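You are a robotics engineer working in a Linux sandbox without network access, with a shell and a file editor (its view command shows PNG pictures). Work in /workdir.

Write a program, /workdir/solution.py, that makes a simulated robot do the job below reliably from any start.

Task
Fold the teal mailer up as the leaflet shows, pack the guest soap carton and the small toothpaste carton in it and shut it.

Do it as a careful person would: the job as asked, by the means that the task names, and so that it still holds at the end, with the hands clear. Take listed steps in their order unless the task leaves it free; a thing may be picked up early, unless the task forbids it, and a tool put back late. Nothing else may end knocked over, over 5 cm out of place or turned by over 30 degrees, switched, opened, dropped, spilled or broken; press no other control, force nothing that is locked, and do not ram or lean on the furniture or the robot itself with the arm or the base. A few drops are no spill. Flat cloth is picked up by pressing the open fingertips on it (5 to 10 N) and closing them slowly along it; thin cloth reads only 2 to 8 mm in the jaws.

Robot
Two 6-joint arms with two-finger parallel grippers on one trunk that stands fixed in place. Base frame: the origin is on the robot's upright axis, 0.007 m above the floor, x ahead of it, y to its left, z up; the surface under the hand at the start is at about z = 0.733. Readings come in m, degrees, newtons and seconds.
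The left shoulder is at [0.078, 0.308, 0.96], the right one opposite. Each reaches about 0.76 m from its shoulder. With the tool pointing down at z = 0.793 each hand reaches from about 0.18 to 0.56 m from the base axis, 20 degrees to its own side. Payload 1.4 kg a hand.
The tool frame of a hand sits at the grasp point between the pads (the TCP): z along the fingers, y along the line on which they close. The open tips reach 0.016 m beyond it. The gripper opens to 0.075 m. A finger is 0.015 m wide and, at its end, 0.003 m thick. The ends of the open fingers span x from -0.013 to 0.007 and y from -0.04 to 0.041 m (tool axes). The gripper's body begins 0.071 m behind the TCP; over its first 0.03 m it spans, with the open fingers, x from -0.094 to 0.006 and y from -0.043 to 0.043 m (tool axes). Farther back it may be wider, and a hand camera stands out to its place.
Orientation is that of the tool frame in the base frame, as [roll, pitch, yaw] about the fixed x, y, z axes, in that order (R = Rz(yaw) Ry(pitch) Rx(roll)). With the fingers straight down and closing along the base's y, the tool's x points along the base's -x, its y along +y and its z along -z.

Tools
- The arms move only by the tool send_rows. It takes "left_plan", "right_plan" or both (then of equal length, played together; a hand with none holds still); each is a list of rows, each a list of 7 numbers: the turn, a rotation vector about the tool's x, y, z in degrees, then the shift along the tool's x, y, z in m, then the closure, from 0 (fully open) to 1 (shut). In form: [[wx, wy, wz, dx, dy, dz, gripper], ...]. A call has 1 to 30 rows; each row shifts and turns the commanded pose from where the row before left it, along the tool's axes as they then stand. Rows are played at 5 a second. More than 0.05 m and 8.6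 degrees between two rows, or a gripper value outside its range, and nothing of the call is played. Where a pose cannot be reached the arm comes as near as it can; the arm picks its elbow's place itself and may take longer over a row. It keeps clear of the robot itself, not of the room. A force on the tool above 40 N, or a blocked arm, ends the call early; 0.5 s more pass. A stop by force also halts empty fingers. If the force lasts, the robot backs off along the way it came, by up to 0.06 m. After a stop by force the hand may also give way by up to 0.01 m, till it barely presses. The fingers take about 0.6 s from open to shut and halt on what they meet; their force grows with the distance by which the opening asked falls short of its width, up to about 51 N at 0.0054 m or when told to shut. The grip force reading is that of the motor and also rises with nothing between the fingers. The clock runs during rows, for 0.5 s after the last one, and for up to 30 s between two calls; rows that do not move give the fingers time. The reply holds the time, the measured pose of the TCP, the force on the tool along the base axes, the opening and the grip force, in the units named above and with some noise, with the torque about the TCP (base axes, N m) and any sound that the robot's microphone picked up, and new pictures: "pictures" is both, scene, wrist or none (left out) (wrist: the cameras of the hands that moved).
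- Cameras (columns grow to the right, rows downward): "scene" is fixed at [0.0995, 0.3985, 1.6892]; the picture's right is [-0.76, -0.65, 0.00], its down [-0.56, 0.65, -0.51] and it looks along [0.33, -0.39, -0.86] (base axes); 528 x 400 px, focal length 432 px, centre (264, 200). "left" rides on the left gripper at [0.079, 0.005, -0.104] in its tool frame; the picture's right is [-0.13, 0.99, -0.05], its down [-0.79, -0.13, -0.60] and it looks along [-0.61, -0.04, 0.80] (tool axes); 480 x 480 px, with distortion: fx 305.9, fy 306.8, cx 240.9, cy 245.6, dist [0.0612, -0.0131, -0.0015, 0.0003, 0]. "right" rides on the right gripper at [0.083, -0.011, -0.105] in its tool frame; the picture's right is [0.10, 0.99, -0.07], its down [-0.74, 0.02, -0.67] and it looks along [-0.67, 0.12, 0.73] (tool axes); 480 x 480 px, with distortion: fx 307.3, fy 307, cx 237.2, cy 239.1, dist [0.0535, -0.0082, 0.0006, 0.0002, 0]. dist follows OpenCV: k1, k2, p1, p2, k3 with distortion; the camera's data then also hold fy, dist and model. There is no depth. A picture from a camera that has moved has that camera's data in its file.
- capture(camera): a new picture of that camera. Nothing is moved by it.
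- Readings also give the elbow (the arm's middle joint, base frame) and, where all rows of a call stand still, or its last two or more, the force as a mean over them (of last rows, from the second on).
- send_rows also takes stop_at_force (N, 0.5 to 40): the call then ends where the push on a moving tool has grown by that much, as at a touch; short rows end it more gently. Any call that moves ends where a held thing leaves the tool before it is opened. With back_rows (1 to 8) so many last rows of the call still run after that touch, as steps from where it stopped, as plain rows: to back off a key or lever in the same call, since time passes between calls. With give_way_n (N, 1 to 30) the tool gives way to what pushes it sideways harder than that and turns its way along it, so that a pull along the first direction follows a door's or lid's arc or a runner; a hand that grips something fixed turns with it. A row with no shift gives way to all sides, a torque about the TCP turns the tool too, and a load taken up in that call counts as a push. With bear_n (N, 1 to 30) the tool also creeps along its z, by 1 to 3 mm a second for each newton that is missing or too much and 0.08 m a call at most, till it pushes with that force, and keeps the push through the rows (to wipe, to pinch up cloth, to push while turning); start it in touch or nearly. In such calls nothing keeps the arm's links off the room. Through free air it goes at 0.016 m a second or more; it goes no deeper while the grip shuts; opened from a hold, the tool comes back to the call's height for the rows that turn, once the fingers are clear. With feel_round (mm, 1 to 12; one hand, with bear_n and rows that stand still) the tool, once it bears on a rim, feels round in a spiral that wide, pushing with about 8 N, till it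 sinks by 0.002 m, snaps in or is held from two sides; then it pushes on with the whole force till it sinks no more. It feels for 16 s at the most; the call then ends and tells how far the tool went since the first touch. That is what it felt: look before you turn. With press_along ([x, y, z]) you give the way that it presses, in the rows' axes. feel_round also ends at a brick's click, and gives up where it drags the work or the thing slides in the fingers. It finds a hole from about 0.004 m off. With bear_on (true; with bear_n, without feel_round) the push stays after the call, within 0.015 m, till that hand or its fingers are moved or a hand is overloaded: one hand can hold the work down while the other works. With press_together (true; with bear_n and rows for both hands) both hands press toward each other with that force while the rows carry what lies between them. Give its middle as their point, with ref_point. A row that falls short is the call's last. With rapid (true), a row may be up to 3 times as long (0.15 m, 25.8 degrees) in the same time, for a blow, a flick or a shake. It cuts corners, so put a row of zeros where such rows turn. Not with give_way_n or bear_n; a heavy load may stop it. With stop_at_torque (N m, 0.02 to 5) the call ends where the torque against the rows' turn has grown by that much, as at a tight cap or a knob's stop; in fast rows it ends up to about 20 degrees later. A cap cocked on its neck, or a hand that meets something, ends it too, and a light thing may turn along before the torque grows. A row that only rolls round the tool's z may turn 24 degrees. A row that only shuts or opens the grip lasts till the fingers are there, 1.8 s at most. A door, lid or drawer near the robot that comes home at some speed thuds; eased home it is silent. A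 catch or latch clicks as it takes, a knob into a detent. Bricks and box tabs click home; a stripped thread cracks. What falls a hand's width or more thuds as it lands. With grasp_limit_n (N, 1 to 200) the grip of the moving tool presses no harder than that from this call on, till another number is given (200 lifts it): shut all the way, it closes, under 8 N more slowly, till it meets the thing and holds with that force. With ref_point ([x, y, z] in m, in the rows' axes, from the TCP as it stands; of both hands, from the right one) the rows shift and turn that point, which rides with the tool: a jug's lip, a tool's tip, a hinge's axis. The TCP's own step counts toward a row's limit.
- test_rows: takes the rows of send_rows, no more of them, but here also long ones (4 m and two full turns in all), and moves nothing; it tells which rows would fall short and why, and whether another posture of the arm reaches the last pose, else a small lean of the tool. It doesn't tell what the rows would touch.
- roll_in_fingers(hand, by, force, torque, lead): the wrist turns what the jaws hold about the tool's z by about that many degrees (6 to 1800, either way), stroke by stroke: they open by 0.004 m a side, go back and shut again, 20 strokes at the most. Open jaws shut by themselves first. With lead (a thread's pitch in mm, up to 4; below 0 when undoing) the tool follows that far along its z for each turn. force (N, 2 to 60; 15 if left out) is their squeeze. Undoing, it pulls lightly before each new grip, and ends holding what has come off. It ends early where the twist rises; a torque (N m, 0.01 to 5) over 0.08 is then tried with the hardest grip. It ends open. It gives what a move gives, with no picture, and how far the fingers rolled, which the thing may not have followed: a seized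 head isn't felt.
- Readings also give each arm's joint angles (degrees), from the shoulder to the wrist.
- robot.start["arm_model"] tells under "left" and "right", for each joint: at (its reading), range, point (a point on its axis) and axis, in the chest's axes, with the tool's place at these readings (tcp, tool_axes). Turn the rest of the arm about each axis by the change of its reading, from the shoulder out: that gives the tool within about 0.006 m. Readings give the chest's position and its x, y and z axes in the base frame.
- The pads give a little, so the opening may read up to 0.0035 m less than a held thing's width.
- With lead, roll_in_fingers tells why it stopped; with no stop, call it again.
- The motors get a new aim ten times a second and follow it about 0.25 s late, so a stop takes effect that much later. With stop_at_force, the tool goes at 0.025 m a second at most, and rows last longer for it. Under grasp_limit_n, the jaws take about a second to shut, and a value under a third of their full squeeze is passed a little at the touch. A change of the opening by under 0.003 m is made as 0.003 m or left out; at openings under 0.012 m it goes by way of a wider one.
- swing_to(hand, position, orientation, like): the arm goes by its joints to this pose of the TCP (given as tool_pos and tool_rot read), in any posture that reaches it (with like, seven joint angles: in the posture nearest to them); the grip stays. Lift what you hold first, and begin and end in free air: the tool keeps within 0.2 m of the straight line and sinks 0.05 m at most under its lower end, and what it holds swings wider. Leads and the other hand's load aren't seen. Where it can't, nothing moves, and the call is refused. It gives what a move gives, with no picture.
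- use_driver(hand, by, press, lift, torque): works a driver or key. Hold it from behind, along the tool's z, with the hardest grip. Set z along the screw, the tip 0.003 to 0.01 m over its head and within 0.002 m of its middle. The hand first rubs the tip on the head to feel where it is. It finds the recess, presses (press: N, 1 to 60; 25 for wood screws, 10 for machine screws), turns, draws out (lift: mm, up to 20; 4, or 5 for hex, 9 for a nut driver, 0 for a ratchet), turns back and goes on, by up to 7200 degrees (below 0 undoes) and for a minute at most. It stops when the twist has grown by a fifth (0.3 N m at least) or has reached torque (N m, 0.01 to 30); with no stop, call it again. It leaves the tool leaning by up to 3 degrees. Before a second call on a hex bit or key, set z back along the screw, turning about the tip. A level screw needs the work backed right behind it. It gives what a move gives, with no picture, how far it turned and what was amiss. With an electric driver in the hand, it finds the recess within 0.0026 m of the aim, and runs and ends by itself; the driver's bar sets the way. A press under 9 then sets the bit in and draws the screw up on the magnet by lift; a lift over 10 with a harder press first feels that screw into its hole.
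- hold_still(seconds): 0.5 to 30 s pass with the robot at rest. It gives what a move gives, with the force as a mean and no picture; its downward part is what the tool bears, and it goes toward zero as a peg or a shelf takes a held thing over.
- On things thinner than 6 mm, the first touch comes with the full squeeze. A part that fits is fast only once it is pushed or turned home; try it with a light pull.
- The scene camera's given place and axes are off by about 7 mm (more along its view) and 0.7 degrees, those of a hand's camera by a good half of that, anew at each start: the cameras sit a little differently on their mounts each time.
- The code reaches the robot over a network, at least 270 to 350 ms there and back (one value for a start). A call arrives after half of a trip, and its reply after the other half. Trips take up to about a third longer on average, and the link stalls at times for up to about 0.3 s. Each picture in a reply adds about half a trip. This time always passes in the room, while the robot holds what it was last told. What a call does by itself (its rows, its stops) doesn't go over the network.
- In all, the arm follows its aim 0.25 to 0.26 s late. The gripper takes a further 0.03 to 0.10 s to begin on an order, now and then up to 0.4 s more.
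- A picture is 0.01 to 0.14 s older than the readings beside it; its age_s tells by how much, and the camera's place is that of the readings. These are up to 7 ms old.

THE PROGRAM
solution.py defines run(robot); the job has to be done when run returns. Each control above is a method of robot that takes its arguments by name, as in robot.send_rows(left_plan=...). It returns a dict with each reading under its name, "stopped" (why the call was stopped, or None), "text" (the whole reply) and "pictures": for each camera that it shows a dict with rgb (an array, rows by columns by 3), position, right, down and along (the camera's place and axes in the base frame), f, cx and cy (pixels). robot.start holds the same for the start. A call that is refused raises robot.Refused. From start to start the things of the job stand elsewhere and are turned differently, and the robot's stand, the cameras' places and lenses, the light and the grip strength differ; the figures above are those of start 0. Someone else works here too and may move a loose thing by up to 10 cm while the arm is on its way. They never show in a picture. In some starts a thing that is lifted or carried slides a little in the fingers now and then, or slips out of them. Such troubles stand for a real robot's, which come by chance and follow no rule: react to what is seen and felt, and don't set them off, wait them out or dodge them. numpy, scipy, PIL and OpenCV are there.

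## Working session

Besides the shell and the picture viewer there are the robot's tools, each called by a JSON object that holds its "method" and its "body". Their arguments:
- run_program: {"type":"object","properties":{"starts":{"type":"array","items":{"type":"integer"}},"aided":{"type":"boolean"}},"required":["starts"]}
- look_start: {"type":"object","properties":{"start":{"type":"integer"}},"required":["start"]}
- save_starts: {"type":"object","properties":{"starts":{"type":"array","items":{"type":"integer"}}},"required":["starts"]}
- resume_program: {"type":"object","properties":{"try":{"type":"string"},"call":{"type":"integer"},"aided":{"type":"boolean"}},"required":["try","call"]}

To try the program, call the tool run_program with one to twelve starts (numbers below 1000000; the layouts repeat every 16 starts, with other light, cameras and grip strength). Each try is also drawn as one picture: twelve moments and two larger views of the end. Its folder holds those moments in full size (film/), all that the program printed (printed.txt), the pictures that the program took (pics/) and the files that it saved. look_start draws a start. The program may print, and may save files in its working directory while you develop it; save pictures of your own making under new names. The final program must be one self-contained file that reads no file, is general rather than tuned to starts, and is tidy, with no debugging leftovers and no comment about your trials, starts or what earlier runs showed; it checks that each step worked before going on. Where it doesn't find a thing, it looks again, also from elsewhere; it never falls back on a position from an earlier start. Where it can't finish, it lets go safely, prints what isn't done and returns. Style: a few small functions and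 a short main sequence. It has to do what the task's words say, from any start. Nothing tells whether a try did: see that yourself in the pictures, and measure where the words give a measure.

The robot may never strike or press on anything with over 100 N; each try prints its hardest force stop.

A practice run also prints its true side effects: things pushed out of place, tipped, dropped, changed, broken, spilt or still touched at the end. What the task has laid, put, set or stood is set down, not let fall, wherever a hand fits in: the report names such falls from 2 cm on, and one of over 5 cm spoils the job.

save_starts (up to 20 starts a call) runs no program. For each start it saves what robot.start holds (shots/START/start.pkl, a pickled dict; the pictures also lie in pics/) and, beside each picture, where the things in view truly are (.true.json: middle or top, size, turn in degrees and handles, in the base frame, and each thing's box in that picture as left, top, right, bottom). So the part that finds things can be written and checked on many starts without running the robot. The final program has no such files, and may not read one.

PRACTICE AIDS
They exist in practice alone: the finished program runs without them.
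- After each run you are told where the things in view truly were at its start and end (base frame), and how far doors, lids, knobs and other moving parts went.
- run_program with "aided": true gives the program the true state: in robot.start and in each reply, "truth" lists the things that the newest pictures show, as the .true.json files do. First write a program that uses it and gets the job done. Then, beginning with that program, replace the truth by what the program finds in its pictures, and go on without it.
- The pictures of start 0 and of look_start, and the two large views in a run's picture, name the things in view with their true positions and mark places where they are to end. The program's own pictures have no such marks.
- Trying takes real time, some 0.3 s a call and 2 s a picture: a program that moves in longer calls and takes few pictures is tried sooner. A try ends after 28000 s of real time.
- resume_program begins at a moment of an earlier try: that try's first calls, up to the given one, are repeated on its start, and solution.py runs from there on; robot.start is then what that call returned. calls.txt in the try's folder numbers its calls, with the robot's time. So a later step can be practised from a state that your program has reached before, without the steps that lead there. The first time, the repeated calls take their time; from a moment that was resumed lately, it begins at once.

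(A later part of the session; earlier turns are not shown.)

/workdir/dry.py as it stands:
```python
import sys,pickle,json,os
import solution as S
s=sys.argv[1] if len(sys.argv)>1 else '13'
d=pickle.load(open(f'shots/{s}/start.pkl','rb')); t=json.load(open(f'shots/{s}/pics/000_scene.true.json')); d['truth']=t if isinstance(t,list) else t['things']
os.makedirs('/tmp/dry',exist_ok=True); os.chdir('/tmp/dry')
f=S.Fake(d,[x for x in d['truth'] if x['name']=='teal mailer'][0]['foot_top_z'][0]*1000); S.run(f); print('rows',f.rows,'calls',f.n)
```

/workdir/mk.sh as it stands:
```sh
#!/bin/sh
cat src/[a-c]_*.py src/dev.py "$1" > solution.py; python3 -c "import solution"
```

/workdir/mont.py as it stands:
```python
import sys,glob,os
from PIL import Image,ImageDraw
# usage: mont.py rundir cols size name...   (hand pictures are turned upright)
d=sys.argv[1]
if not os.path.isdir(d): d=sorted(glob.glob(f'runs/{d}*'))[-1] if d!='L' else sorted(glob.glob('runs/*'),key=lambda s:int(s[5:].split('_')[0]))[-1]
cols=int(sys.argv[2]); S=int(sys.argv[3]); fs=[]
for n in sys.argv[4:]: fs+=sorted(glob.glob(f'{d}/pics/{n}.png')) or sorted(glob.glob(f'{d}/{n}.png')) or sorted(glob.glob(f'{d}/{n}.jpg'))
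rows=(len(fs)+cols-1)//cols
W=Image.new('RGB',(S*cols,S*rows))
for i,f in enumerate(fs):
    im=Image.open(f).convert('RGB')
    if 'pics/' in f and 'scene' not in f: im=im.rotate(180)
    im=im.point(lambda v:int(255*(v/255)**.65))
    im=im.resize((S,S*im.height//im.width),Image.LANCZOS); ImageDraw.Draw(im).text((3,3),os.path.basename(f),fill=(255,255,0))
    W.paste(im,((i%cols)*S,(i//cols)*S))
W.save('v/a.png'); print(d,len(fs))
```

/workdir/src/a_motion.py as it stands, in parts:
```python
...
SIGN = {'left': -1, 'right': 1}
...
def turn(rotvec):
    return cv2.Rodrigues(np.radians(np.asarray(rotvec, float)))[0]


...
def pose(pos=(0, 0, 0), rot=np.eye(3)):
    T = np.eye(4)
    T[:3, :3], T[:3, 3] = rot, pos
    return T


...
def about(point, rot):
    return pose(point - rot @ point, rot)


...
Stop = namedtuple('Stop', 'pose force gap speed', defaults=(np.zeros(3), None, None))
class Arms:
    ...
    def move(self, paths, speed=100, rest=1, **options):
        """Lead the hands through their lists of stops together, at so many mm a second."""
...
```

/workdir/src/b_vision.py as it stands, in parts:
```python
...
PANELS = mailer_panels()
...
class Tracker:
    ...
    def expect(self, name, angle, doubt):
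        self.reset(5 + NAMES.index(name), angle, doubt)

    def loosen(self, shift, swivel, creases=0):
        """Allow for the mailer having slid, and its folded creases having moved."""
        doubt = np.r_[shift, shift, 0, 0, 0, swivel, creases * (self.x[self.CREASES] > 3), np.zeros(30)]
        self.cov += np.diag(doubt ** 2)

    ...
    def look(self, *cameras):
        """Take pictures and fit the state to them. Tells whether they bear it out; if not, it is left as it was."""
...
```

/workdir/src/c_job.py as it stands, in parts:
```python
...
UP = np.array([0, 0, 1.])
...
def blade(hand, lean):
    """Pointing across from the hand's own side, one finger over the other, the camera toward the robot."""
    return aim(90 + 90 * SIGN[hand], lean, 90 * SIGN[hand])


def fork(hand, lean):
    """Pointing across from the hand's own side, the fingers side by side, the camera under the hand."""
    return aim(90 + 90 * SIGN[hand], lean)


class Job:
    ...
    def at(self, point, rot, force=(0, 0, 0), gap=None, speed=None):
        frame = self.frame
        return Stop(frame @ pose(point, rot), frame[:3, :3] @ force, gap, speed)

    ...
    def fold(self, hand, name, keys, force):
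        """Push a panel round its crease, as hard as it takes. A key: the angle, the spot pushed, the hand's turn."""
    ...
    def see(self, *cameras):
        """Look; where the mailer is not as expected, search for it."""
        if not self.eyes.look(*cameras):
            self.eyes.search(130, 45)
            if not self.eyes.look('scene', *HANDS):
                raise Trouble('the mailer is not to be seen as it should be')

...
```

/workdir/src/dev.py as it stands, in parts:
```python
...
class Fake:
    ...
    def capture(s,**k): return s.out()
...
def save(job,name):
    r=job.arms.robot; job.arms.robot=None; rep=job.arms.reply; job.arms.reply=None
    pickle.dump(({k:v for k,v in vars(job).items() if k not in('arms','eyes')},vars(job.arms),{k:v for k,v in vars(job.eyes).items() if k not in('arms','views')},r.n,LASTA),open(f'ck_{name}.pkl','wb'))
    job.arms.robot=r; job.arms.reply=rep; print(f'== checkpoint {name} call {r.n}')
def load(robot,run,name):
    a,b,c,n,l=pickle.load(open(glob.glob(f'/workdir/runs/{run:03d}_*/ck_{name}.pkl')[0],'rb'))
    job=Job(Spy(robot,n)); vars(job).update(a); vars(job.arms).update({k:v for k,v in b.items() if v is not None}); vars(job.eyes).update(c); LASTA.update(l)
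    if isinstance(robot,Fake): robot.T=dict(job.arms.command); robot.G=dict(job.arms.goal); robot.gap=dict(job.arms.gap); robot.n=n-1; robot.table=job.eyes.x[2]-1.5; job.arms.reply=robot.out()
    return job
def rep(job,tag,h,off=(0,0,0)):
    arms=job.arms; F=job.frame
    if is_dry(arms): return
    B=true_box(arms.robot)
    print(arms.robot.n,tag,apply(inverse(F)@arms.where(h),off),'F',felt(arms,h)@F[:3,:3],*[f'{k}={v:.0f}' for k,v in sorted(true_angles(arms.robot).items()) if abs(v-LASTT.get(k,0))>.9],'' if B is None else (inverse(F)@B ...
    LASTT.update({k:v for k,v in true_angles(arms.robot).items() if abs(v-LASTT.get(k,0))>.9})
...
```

```bash
cd /workdir
cat >> src/c_job.py <<'EOF'

    def at_wall(self, hand, height, gap, force=0, tip=0, speed=None):
        """A hand astride the front wall, with the mailer tipped back by so many degrees."""
        box = self.eyes.box @ about(PANELS['back'].hinge, turn([-tip, 0, 0]))
        return Stop(box @ pose([45 * SIGN[hand], -56.6 - gap / 6, height], fork(hand, 25)), -force * UP, gap, speed)

    def hold(self, hand):
        self.arms.move({hand: [self.at_wall(hand, 100, 50)]}, speed=150, rest=2)
        self.see(hand)
        self.arms.move({hand: [self.at_wall(hand, 50, 50), self.at_wall(hand, 8, 36)]}, speed=60)
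        self.arms.move({hand: [self.at_wall(hand, 5, 0)]}, rest=6, grasp_limit_n=25)
        self.arms.move({hand: [self.at_wall(hand, 0, 0, 12)]})
EOF
cat > e15.py <<'EOF'
def unhold(job,o):
    s=SIGN[o]; job.arms.move({o:[job.at([45*s,-5,z],fork(o,22)) for z in(0,90)]})
def main(robot):
    job=load(robot,37,'ears'); arms=job.arms; eyes=job.eyes; at=job.at; Y=-32
    def pics(): arms.robot.capture(camera='right'); arms.robot.capture(camera='left'); arms.robot.capture(camera='scene')
    unhold(job,'left'); job.hold('left'); eyes.expect('front',88,4); eyes.loosen(3,2,3); eyes.look('right'); rep(job,'hold','left')
    R=lambda p,l=50,v=None,f=0:at(p,blade('right',l),-f*UP,0,v)
    arms.move({'left':[job.at_wall('left',2,0),job.at_wall('left',2,0,0,13)],'right':[R([255,Y,50])]},rest=2); arms.robot.capture(camera='right'); rep(job,'tipped','left')
    arms.move({'right':[R([240,Y,2],v=50),R([214,Y,2],v=40)]}); rep(job,'under','right')
    arms.move({'left':[job.at_wall('left',2,0),job.at_wall('left',0,0,12)],'right':[R([208,Y,20])]},speed=30); pics(); rep(job,'down','right'); save(job,'under')
    B=lambda l,t=0:turn([t,0,0])@blade('right',l); 
    eyes.expect('top+',8,10)
    job.fold('right','outer+',[(0,[208,Y,18],B(50)),(88,[200,-10,18],B(45,15))],.7); eyes.expect('top+',25,10); save(job,'raised'); Y=-10
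    pics()
    job.fold('right','top+',[(25,[208,Y,-3],B(45,15)),(90,[206,Y,-3],B(25,22))],1.5)
    pics()
    job.fold('right','inner+',[(0,[206,Y,-3],B(25,22)),(30,[206,Y,-3],B(14,22)),(65,[206,Y,-5],B(8,22))],2)
    pics(); rep(job,'end','right'); save(job,'rolled')
EOF
./mk.sh e15.py; python3 dry.py 12 | grep -v ==
```

```text
  !! call 181 l fing/front  -3 @6
  !! call 182 l fing/front  -5 @4
  !! call 183 l fing/front  -6 @24
  !! call 186 l fing/front  -8 @2
  !! call 190 l fing/front  -2 @2
  !! call 191 l fing/front  -2 @2
  !! call 192 l fing/front  -2 @2
  !! call 193 l fing/front  -2 @2
  !! call 194 l fing/front  -2 @2
  !! call 198 l fing/front  -2 @1
  !! call 199 l fing/front  -2 @1
  !! call 200 l fing/front  -2 @1
  !! call 201 l fing/front  -2 @1
  !! call 205 l fing/front  -2 @2
  !! call 206 l fing/front  -2 @1
  !! call 207 l fing/front  -2 @1
  !! call 208 l fing/front  -2 @1
rows 122 calls 211
```

{"method": "resume_program", "body": {"try": "037_start12", "call": 177, "aided": true}}

```text
start 12: the program ran to its end; ended at 388 s after 36 calls; force stops 0; side effects: gift box front is still touched; gift box right inner is still touched; picture: runs/039_start12/film.png
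truly, at the start (base frame, m): teal mailer middle [0.437, -0.099, 0.737], turned -102.0 degrees; guest soap carton middle [0.53, 0.239, 0.745], turned 87.0 degrees; teal mailer inside top [0.441, -0.099, 0.738], turned -102.0 degrees; small toothpaste carton middle [0.558, -0.36, 0.745], turned -51.0 degrees; teal mailer right inner wall middle [0.397, -0.289, 0.737], turned to 0.0 degrees (shut 90.0, open 0.0); teal mailer right wall top middle [0.404, -0.255, 0.737], turned to 0.0 degrees (shut 90.0, open 0.0); teal mailer right outer wall middle [0.411, -0.221, 0.737], turned to -0.0 degrees (shut 90.0, open 0.0); teal mailer right front ear middle [0.328, -0.193, 0.737], turned to -0.0 degrees (shut 90.0, open 0.0); teal mailer left inner wall middle [0.477, 0.091, 0.737], turned to 0.0 degrees (shut 90.0, open 0.0)
truly, at the end (base frame, m): teal mailer middle [0.434, -0.006, 0.737], turned -90.0 degrees; guest soap carton middle [0.485, 0.289, 0.745], turned 27.0 degrees; small toothpaste carton middle [0.558, -0.36, 0.745], turned -51.0 degrees; teal mailer right inner wall middle [0.434, -0.074, 0.784], turned to 101.1 degrees (shut 90.0, open 0.0); teal mailer right wall top middle [0.434, -0.098, 0.803], turned to 34.4 degrees (shut 90.0, open 0.0); teal mailer right front ear middle [0.403, -0.095, 0.766], turned to 92.2 degrees (shut 90.0, open 0.0); teal mailer right outer wall middle [0.434, -0.099, 0.769], turned to 89.0 degrees (shut 90.0, open 0.0); teal mailer front wall middle [0.378, -0.006, 0.768], turned to 91.5 degrees (shut 90.0, open 0.0); teal mailer left front ear middle [0.403, 0.085, 0.766], turned to 87.4 degrees (shut 90.0, open 0.0); teal mailer right back ear middle [0.482, -0.096, 0.775], turned to 89.5 degrees (shut 90.0,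 open 0.0); teal mailer left outer wall middle [0.434, 0.119, 0.737], turned to 0.2 degrees (shut 90.0, open 0.0); teal mailer back wall middle [0.505, -0.006, 0.765], turned to 62.1 degrees (shut 90.0, open 0.0); teal mailer left back ear middle [0.482, 0.084, 0.775], turned to 90.6 degrees (shut 90.0, open 0.0); teal mailer right lid wing middle [0.546, -0.111, 0.841], turned to 0.1 degrees (shut 90.0, open 0.0); teal mailer lid middle [0.546, -0.006, 0.841], turned to -1.1 degrees (shut 90.0, open 0.0); teal mailer left inner wall middle [0.434, 0.188, 0.737], turned to -0.0 degrees (shut 90.0, open 0.0)
truly, parts that move: teal mailer right inner wall turns from 90 (shut) to 0 (open) degrees: 0 at the start, 0 to 101.1 on the way, 101.1 at the end; teal mailer right wall top turns from 90 (shut) to 0 (open) degrees: 0 at the start, 0 to 61.6 on the way, 34.4 at the end; teal mailer right outer wall turns from 90 (shut) to 0 (open) degrees: -0 at the start, -0 to 90.6 on the way, 89 at the end; teal mailer right front ear turns from 90 (shut) to 0 (open) degrees: -0 at the start, -0 to 96.5 on the way, 92.2 at the end; teal mailer left inner wall turns from 90 (shut) to 0 (open) degrees: 0 at the start, 0 to 0 on the way, -0 at the end; teal mailer left front ear turns from 90 (shut) to 0 (open) degrees: 87.4 at the start, 87.4 to 87.4 on the way, 87.4 at the end; teal mailer left back ear turns from 90 (shut) to 0 (open) degrees: 90.6 at the start, 90.6 to 90.6 on the way, 90.6 at the end; teal mailer front wall turns from 90 (shut) to 0 (open) degrees: 74 at the start, 74 to 91.8 on the way, 91.5 at the end
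[180] look l71/86 [428   3 -89] err[-8 13  0] bearR=87/90 fearL=83/87
[184] look r128/153 [428   3 -89] err[-9 14  0] front=89/90 fearL=83/87
184 hold [-45.  -57.6   1.1] F [  1.1   0.4 -12. ] back=61 bearL=91 bearR=90 fearL=87 fearR=92 front=90 [14  8  0]
186 tipped [-44.4 -51.   29. ] F [-0.1 -0.3  0.3] [14 11 13]
187 under [217.5 -32.2   0.6] F [-1.6 -0.1 -0.9] [13 10 13]
191 down [209.6 -34.1  17. ] F [-0.6  0.3 -0. ] front=92 innerR=5 lid=-1 outerR=9 topR=6 [9 6 0]
== checkpoint under call 191
192 outer+ 18 f1.0 [196.9 -31.1  48.5] F [-0.7  0.8  0.9] innerR=10 outerR=19 topR=11 [9 6 0]
193 outer+ 35 f1.0 [173.2 -26.2  78.8] F [-1.1  1.2  0.2] innerR=8 outerR=38 topR=9 [9 6 0]
194 outer+ 53 f0.8 [143.1 -22.7  98.7] F [-0.3  0.9  1. ] innerR=7 outerR=57 topR=8 [9 6 0]
195 outer+ 70 f0.6 [110.4 -16.9 108.5] F [-0.6  0.8  0.2] outerR=75 [9 6 0]
196 outer+ 88 f0.7 [ 78.9 -12.4 106.4] F [-1.   0.7  0.2] innerR=8 outerR=90 topR=10 [9 6 0]
== checkpoint raised call 196
200 top+ 41 f1.5 [ 68.  -11.  101.8] F [-2.7  0.7 -2.2] bearR=92 innerR=13 topR=21 [9 6 0]
201 top+ 58 f1.5 [ 57.1 -11.5  92.6] F [-1.7  0.5 -1.9] bearR=94 topR=40 [9 6 0]
202 top+ 74 f1.3 [ 49.4 -11.8  78.7] F [-0.4  0.1 -1. ] bearR=99 innerR=14 topR=62 [9 6 0]
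203 top+ 90 f1.2 [ 47.8 -12.1  67.9] F [-0.5  0.3 -1.9] innerR=34 topR=60 [9 6 0]
207 inner+ 15 f2.3 [45.1 -9.7 60.1] F [ 0.2  0.2 -2.6] bearR=97 fearR=96 innerR=57 topR=49 [9 6 0]
208 inner+ 30 f2.9 [41.5 -7.3 48.7] F [ 2.4 -0.5 -1.3] back=62 bearR=94 fearR=93 innerR=79 outerR=90 topR=39 [9 6 0]
209 inner+ 48 f3.4 [50.3 -7.1 38.4] F [ 2.6 -0.2 -2.2] bearR=89 innerR=98 topR=36 [9 6 0]
210 inner+ 65 f4.7 [52.1 -6.9 36.8] F [ 4.   0.8 -4.1] innerR=100 [9 6 0]
213 end [52.1 -6.9 36.8] F [ 4.   0.8 -4.1] innerR=101 topR=34 [9 6 0]
== checkpoint rolled call 213
```

```bash
cd /workdir && ls runs/039_start12/pics | grep png | tail -9 | tr '\n' ' '; python3 mont.py L 3 480 $(ls runs/039_start12/pics | grep png | tail -6 | sed 's/.png//')
```

```text
239_right.png 240_left.png 241_scene.png 246_right.png 247_left.png 248_scene.png 253_right.png 254_left.png 255_scene.png runs/039_start12 6
```

View /workdir/v/a.png

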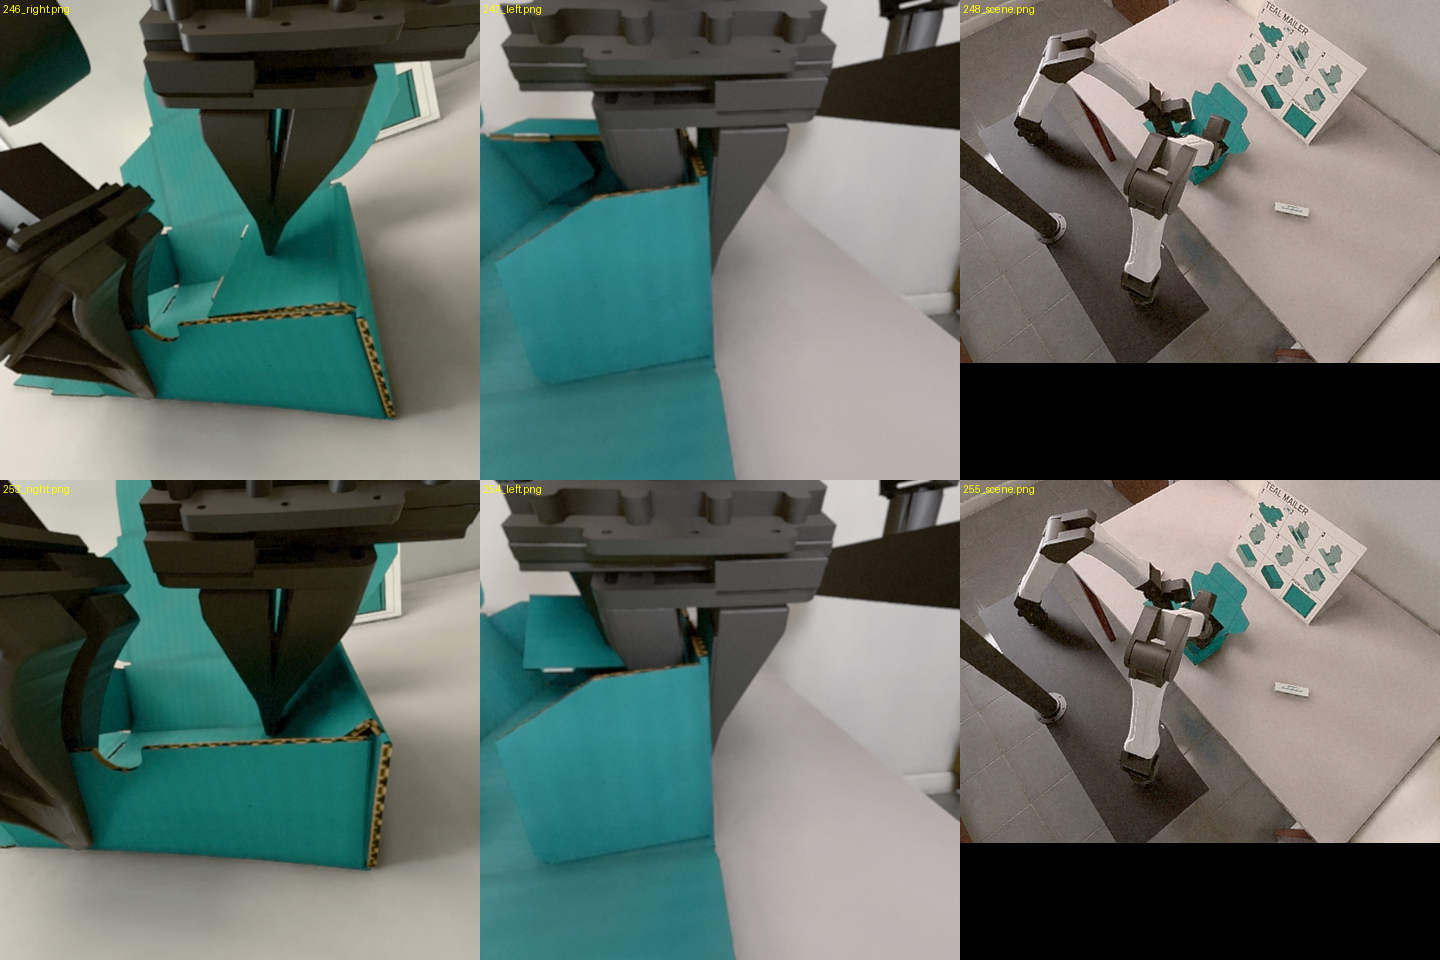

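```bash
cd /workdir && cat src/a_motion.py
```

```text
"""Fold the teal mailer, pack the soap and the toothpaste, and shut the lid.

Lengths are in mm and angles in degrees. A pose is a 4 x 4 matrix; a hand's pose is that of its fingertips.
The box frame sits in the middle of the mailer's floor: x to its right wall, y to its back wall, z up.
"""
from collections import namedtuple

import cv2
import numpy as np
from scipy.ndimage import map_coordinates
from scipy.optimize import least_squares
from scipy.spatial.transform import Rotation

HANDS = ('left', 'right')
SIGN = {'left': -1, 'right': 1}


class Trouble(Exception):
    """A step could not be done."""


# ---------------------------------------------------------------- geometry

def unit(v):
    v = np.asarray(v, float)
    return v / np.maximum(np.linalg.norm(v, axis=-1, keepdims=True), 1e-9)


def cos(a):
    return np.cos(np.radians(a))


def sin(a):
    return np.sin(np.radians(a))


def turn(rotvec):
    return cv2.Rodrigues(np.radians(np.asarray(rotvec, float)))[0]


def rotvec(rot):
    return Rotation.from_matrix(rot).as_rotvec(degrees=True)


def pose(pos=(0, 0, 0), rot=np.eye(3)):
    T = np.eye(4)
    T[:3, :3], T[:3, 3] = rot, pos
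    return T


def inverse(T):
    return pose(-T[:3, 3] @ T[:3, :3], T[:3, :3].T)


def apply(T, points):
    return np.asarray(points, float) @ T[:3, :3].T + T[:3, 3]


def about(point, rot):
    return pose(point - rot @ point, rot)


def blend(A, B, t):
    return pose(A[:3, 3] + t * (B - A)[:3, 3], A[:3, :3] @ turn(t * rotvec(A[:3, :3].T @ B[:3, :3])))


def aim(heading, lean=0, roll=0):
    """Fingers down, then leaned to point toward the heading. With no roll the camera looks that way too."""
    return turn([0, 0, heading]) @ turn([0, 180 - lean, 0]) @ turn([0, 0, roll])


# ---------------------------------------------------------------- arm kinematics

UPPER_ARM, FOREARM, ELBOW_BEND, WRIST_LINK = 264, 252.24, 13.76, 74
WRIST_TO_TIP, TIP_TO_TCP = np.array([45, 0, 182.3]), pose([-1, 0, -16])
JOINT_FRICTION = np.array([.5, 1.25, .8, .7, .8, .7])
JOINT_STIFFNESS = np.array([80, 80, 80, 10, 10, 10])
FULL_OPEN = 75


def shoulder(hand):
    return np.array([60, -300 * SIGN[hand], 960])


def forward(hand, q):
    slopes = np.array([q[1], q[1] + q[2] - ELBOW_BEND, q[1] + q[2] + q[3]])
    links = np.array([UPPER_ARM, FOREARM, WRIST_LINK])
    out, up = 20 + links @ sin(slopes), links @ cos(slopes)
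    rot = turn([0, 0, q[0]]) @ turn([0, slopes[2], 0]) @ turn([q[4], 0, 0]) @ turn([0, 0, q[5]])
    return pose(shoulder(hand) + [out * cos(q[0]), out * sin(q[0]), up] + rot @ WRIST_TO_TIP, rot)


def joints(hand, T):
    """The joint angles for a pose, and about how many degrees are left to the nearest limit."""
    wrist = T[:3, 3] - T[:3, :3] @ WRIST_TO_TIP - shoulder(hand)
    yaw = np.arctan2(wrist[1], wrist[0])
    M = turn([0, 0, -np.degrees(yaw)]) @ T[:3, :3]
    pitch = np.arctan2(M[0, 2], M[2, 2]) % (2 * np.pi)
    out, up = np.hypot(*wrist[:2]) - 20 - WRIST_LINK * np.sin(pitch), wrist[2] - WRIST_LINK * np.cos(pitch)
    span = np.hypot(out, up)
    bend = np.arccos(np.clip((span ** 2 - UPPER_ARM ** 2 - FOREARM ** 2) / (2 * UPPER_ARM * FOREARM), -1, 1))
    lift = np.arctan2(out, up) - np.arctan2(FOREARM * np.sin(bend), UPPER_ARM + FOREARM * np.cos(bend))
    elbow = bend + np.radians(ELBOW_BEND)
    q = np.degrees([yaw, lift, elbow, pitch - lift - elbow, -np.arcsin(np.clip(M[1, 2], -1, 1)),
                    np.arctan2(M[1, 0], M[1, 1])])
    return q, min((UPPER_ARM + FOREARM - span) / 2, *(np.array([140, 118, 175, 88, 88, 118]) - abs(q)))


def levers(hand, q):
    """How far the tips go for each joint's turn, in m a radian."""
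    return np.array([(forward(hand, q + d) - forward(hand, q - d))[:3, 3] for d in np.eye(6)]) / np.radians(2000)


Stop = namedtuple('Stop', 'pose force gap speed', defaults=(np.zeros(3), None, None))


class Arms:
    """Both arms: paths of the fingertips, with the joints' offsets and friction made up for."""

    def __init__(self, robot):
        self.robot, self.reply = robot, robot.start
        self.offset = {h: np.zeros(6) for h in HANDS}
        self.command = {h: self.reading(h) for h in HANDS}
        self.goal = dict(self.command)
        self.gap = {h: FULL_OPEN for h in HANDS}
        self.lead = {h: np.zeros(6) for h in HANDS}
        self.force = {h: np.zeros(3) for h in HANDS}

    def reading(self, hand):
        rot = Rotation.from_euler('xyz', self.reply[hand + '_tool_rot'], degrees=True).as_matrix()
        return pose(np.array(self.reply[hand + '_tool_pos']) * 1000, rot) @ inverse(TIP_TO_TCP)

    def where(self, hand):
        return forward(hand, joints(hand, self.reading(hand))[0] + self.offset[hand])

    def width(self, hand):
        return self.reply[hand + '_gripper_width'] * 1000

    def correct(self, hand, offset):
        self.goal[hand] = forward(hand, joints(hand, self.goal[hand])[0] + offset - self.offset[hand])
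        self.offset[hand] = offset

    def swing(self, hand, T):
        """Set the command outright to a pose given as the motors read it."""
        tcp = T @ TIP_TO_TCP
        angles = Rotation.from_matrix(tcp[:3, :3]).as_euler('xyz', degrees=True)
        self.reply = self.robot.swing_to(hand=hand, position=(tcp[:3, 3] / 1000).tolist(), orientation=angles.tolist())
        self.command[hand], self.lead[hand], self.force[hand] = T, np.zeros(6), np.zeros(3)
        self.goal[hand] = forward(hand, joints(hand, T)[0] + self.offset[hand])

    def row(self, hand, T, force, gap):
        """The row that takes the hand on to a pose: each joint's command leads by its friction and its load."""
        q, room = joints(hand, T)
        if room < 2:
            raise Trouble(f'the {hand} hand cannot reach {T[:3, 3].round()} {q.round()}')
        self.lead[hand] = np.clip(self.lead[hand] + (q - joints(hand, self.goal[hand])[0]) / .1, -1, 1)
        load = np.degrees(levers(hand, q) @ force / JOINT_STIFFNESS) if force.any() else 0
        command = forward(hand, q - self.offset[hand] + self.lead[hand] * JOINT_FRICTION + load)
        step = inverse(self.command[hand] @ TIP_TO_TCP) @ command @ TIP_TO_TCP
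        self.goal[hand], self.command[hand], self.force[hand], self.gap[hand] = T, command, force, gap
        return [*rotvec(step[:3, :3]).tolist(), *(step[:3, 3] / 1000).tolist(), float(1 - gap / FULL_OPEN)]

    def play(self, rows, **options):
        for i in range(0, len(next(iter(rows.values()))), 30):
            plans = {h + '_plan': r[i:i + 30] for h, r in rows.items()}
            self.reply = self.robot.send_rows(pictures='none', **plans, **options)
            if self.reply['stopped'] or 'short' in self.reply['text']:
                raise Trouble(f"a move ended early: {self.reply['stopped']}")

    def move(self, paths, speed=100, rest=1, **options):
        """Lead the hands through their lists of stops together, at so many mm a second."""
        rows = {h: [] for h in paths}
        for i in range(max(map(len, paths.values()))):
            legs = {h: (Stop(self.goal[h], self.force[h], self.gap[h]), p[min(i, len(p) - 1)]) for h, p in paths.items()}
            n = max(max(np.linalg.norm((b.pose - a.pose)[:3, 3]) * 5 / (b.speed or speed),
                        np.linalg.norm(rotvec(a.pose[:3, :3].T @ b.pose[:3, :3])) / 4 + np.linalg.norm(b.force - a.force) / 3, 1)
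                    for a, b in legs.values())
            for t in np.linspace(0, 1, int(np.ceil(n)) + 1)[1:]:
                for h, (a, b) in legs.items():
                    gap = a.gap if b.gap is None else a.gap + t * (b.gap - a.gap)
                    rows[h].append(self.row(h, blend(a.pose, b.pose, t), a.force + t * (b.force - a.force), gap))
        self.play({h: r + [[0.] * 6 + r[-1][6:]] * rest for h, r in rows.items()}, **options)
```

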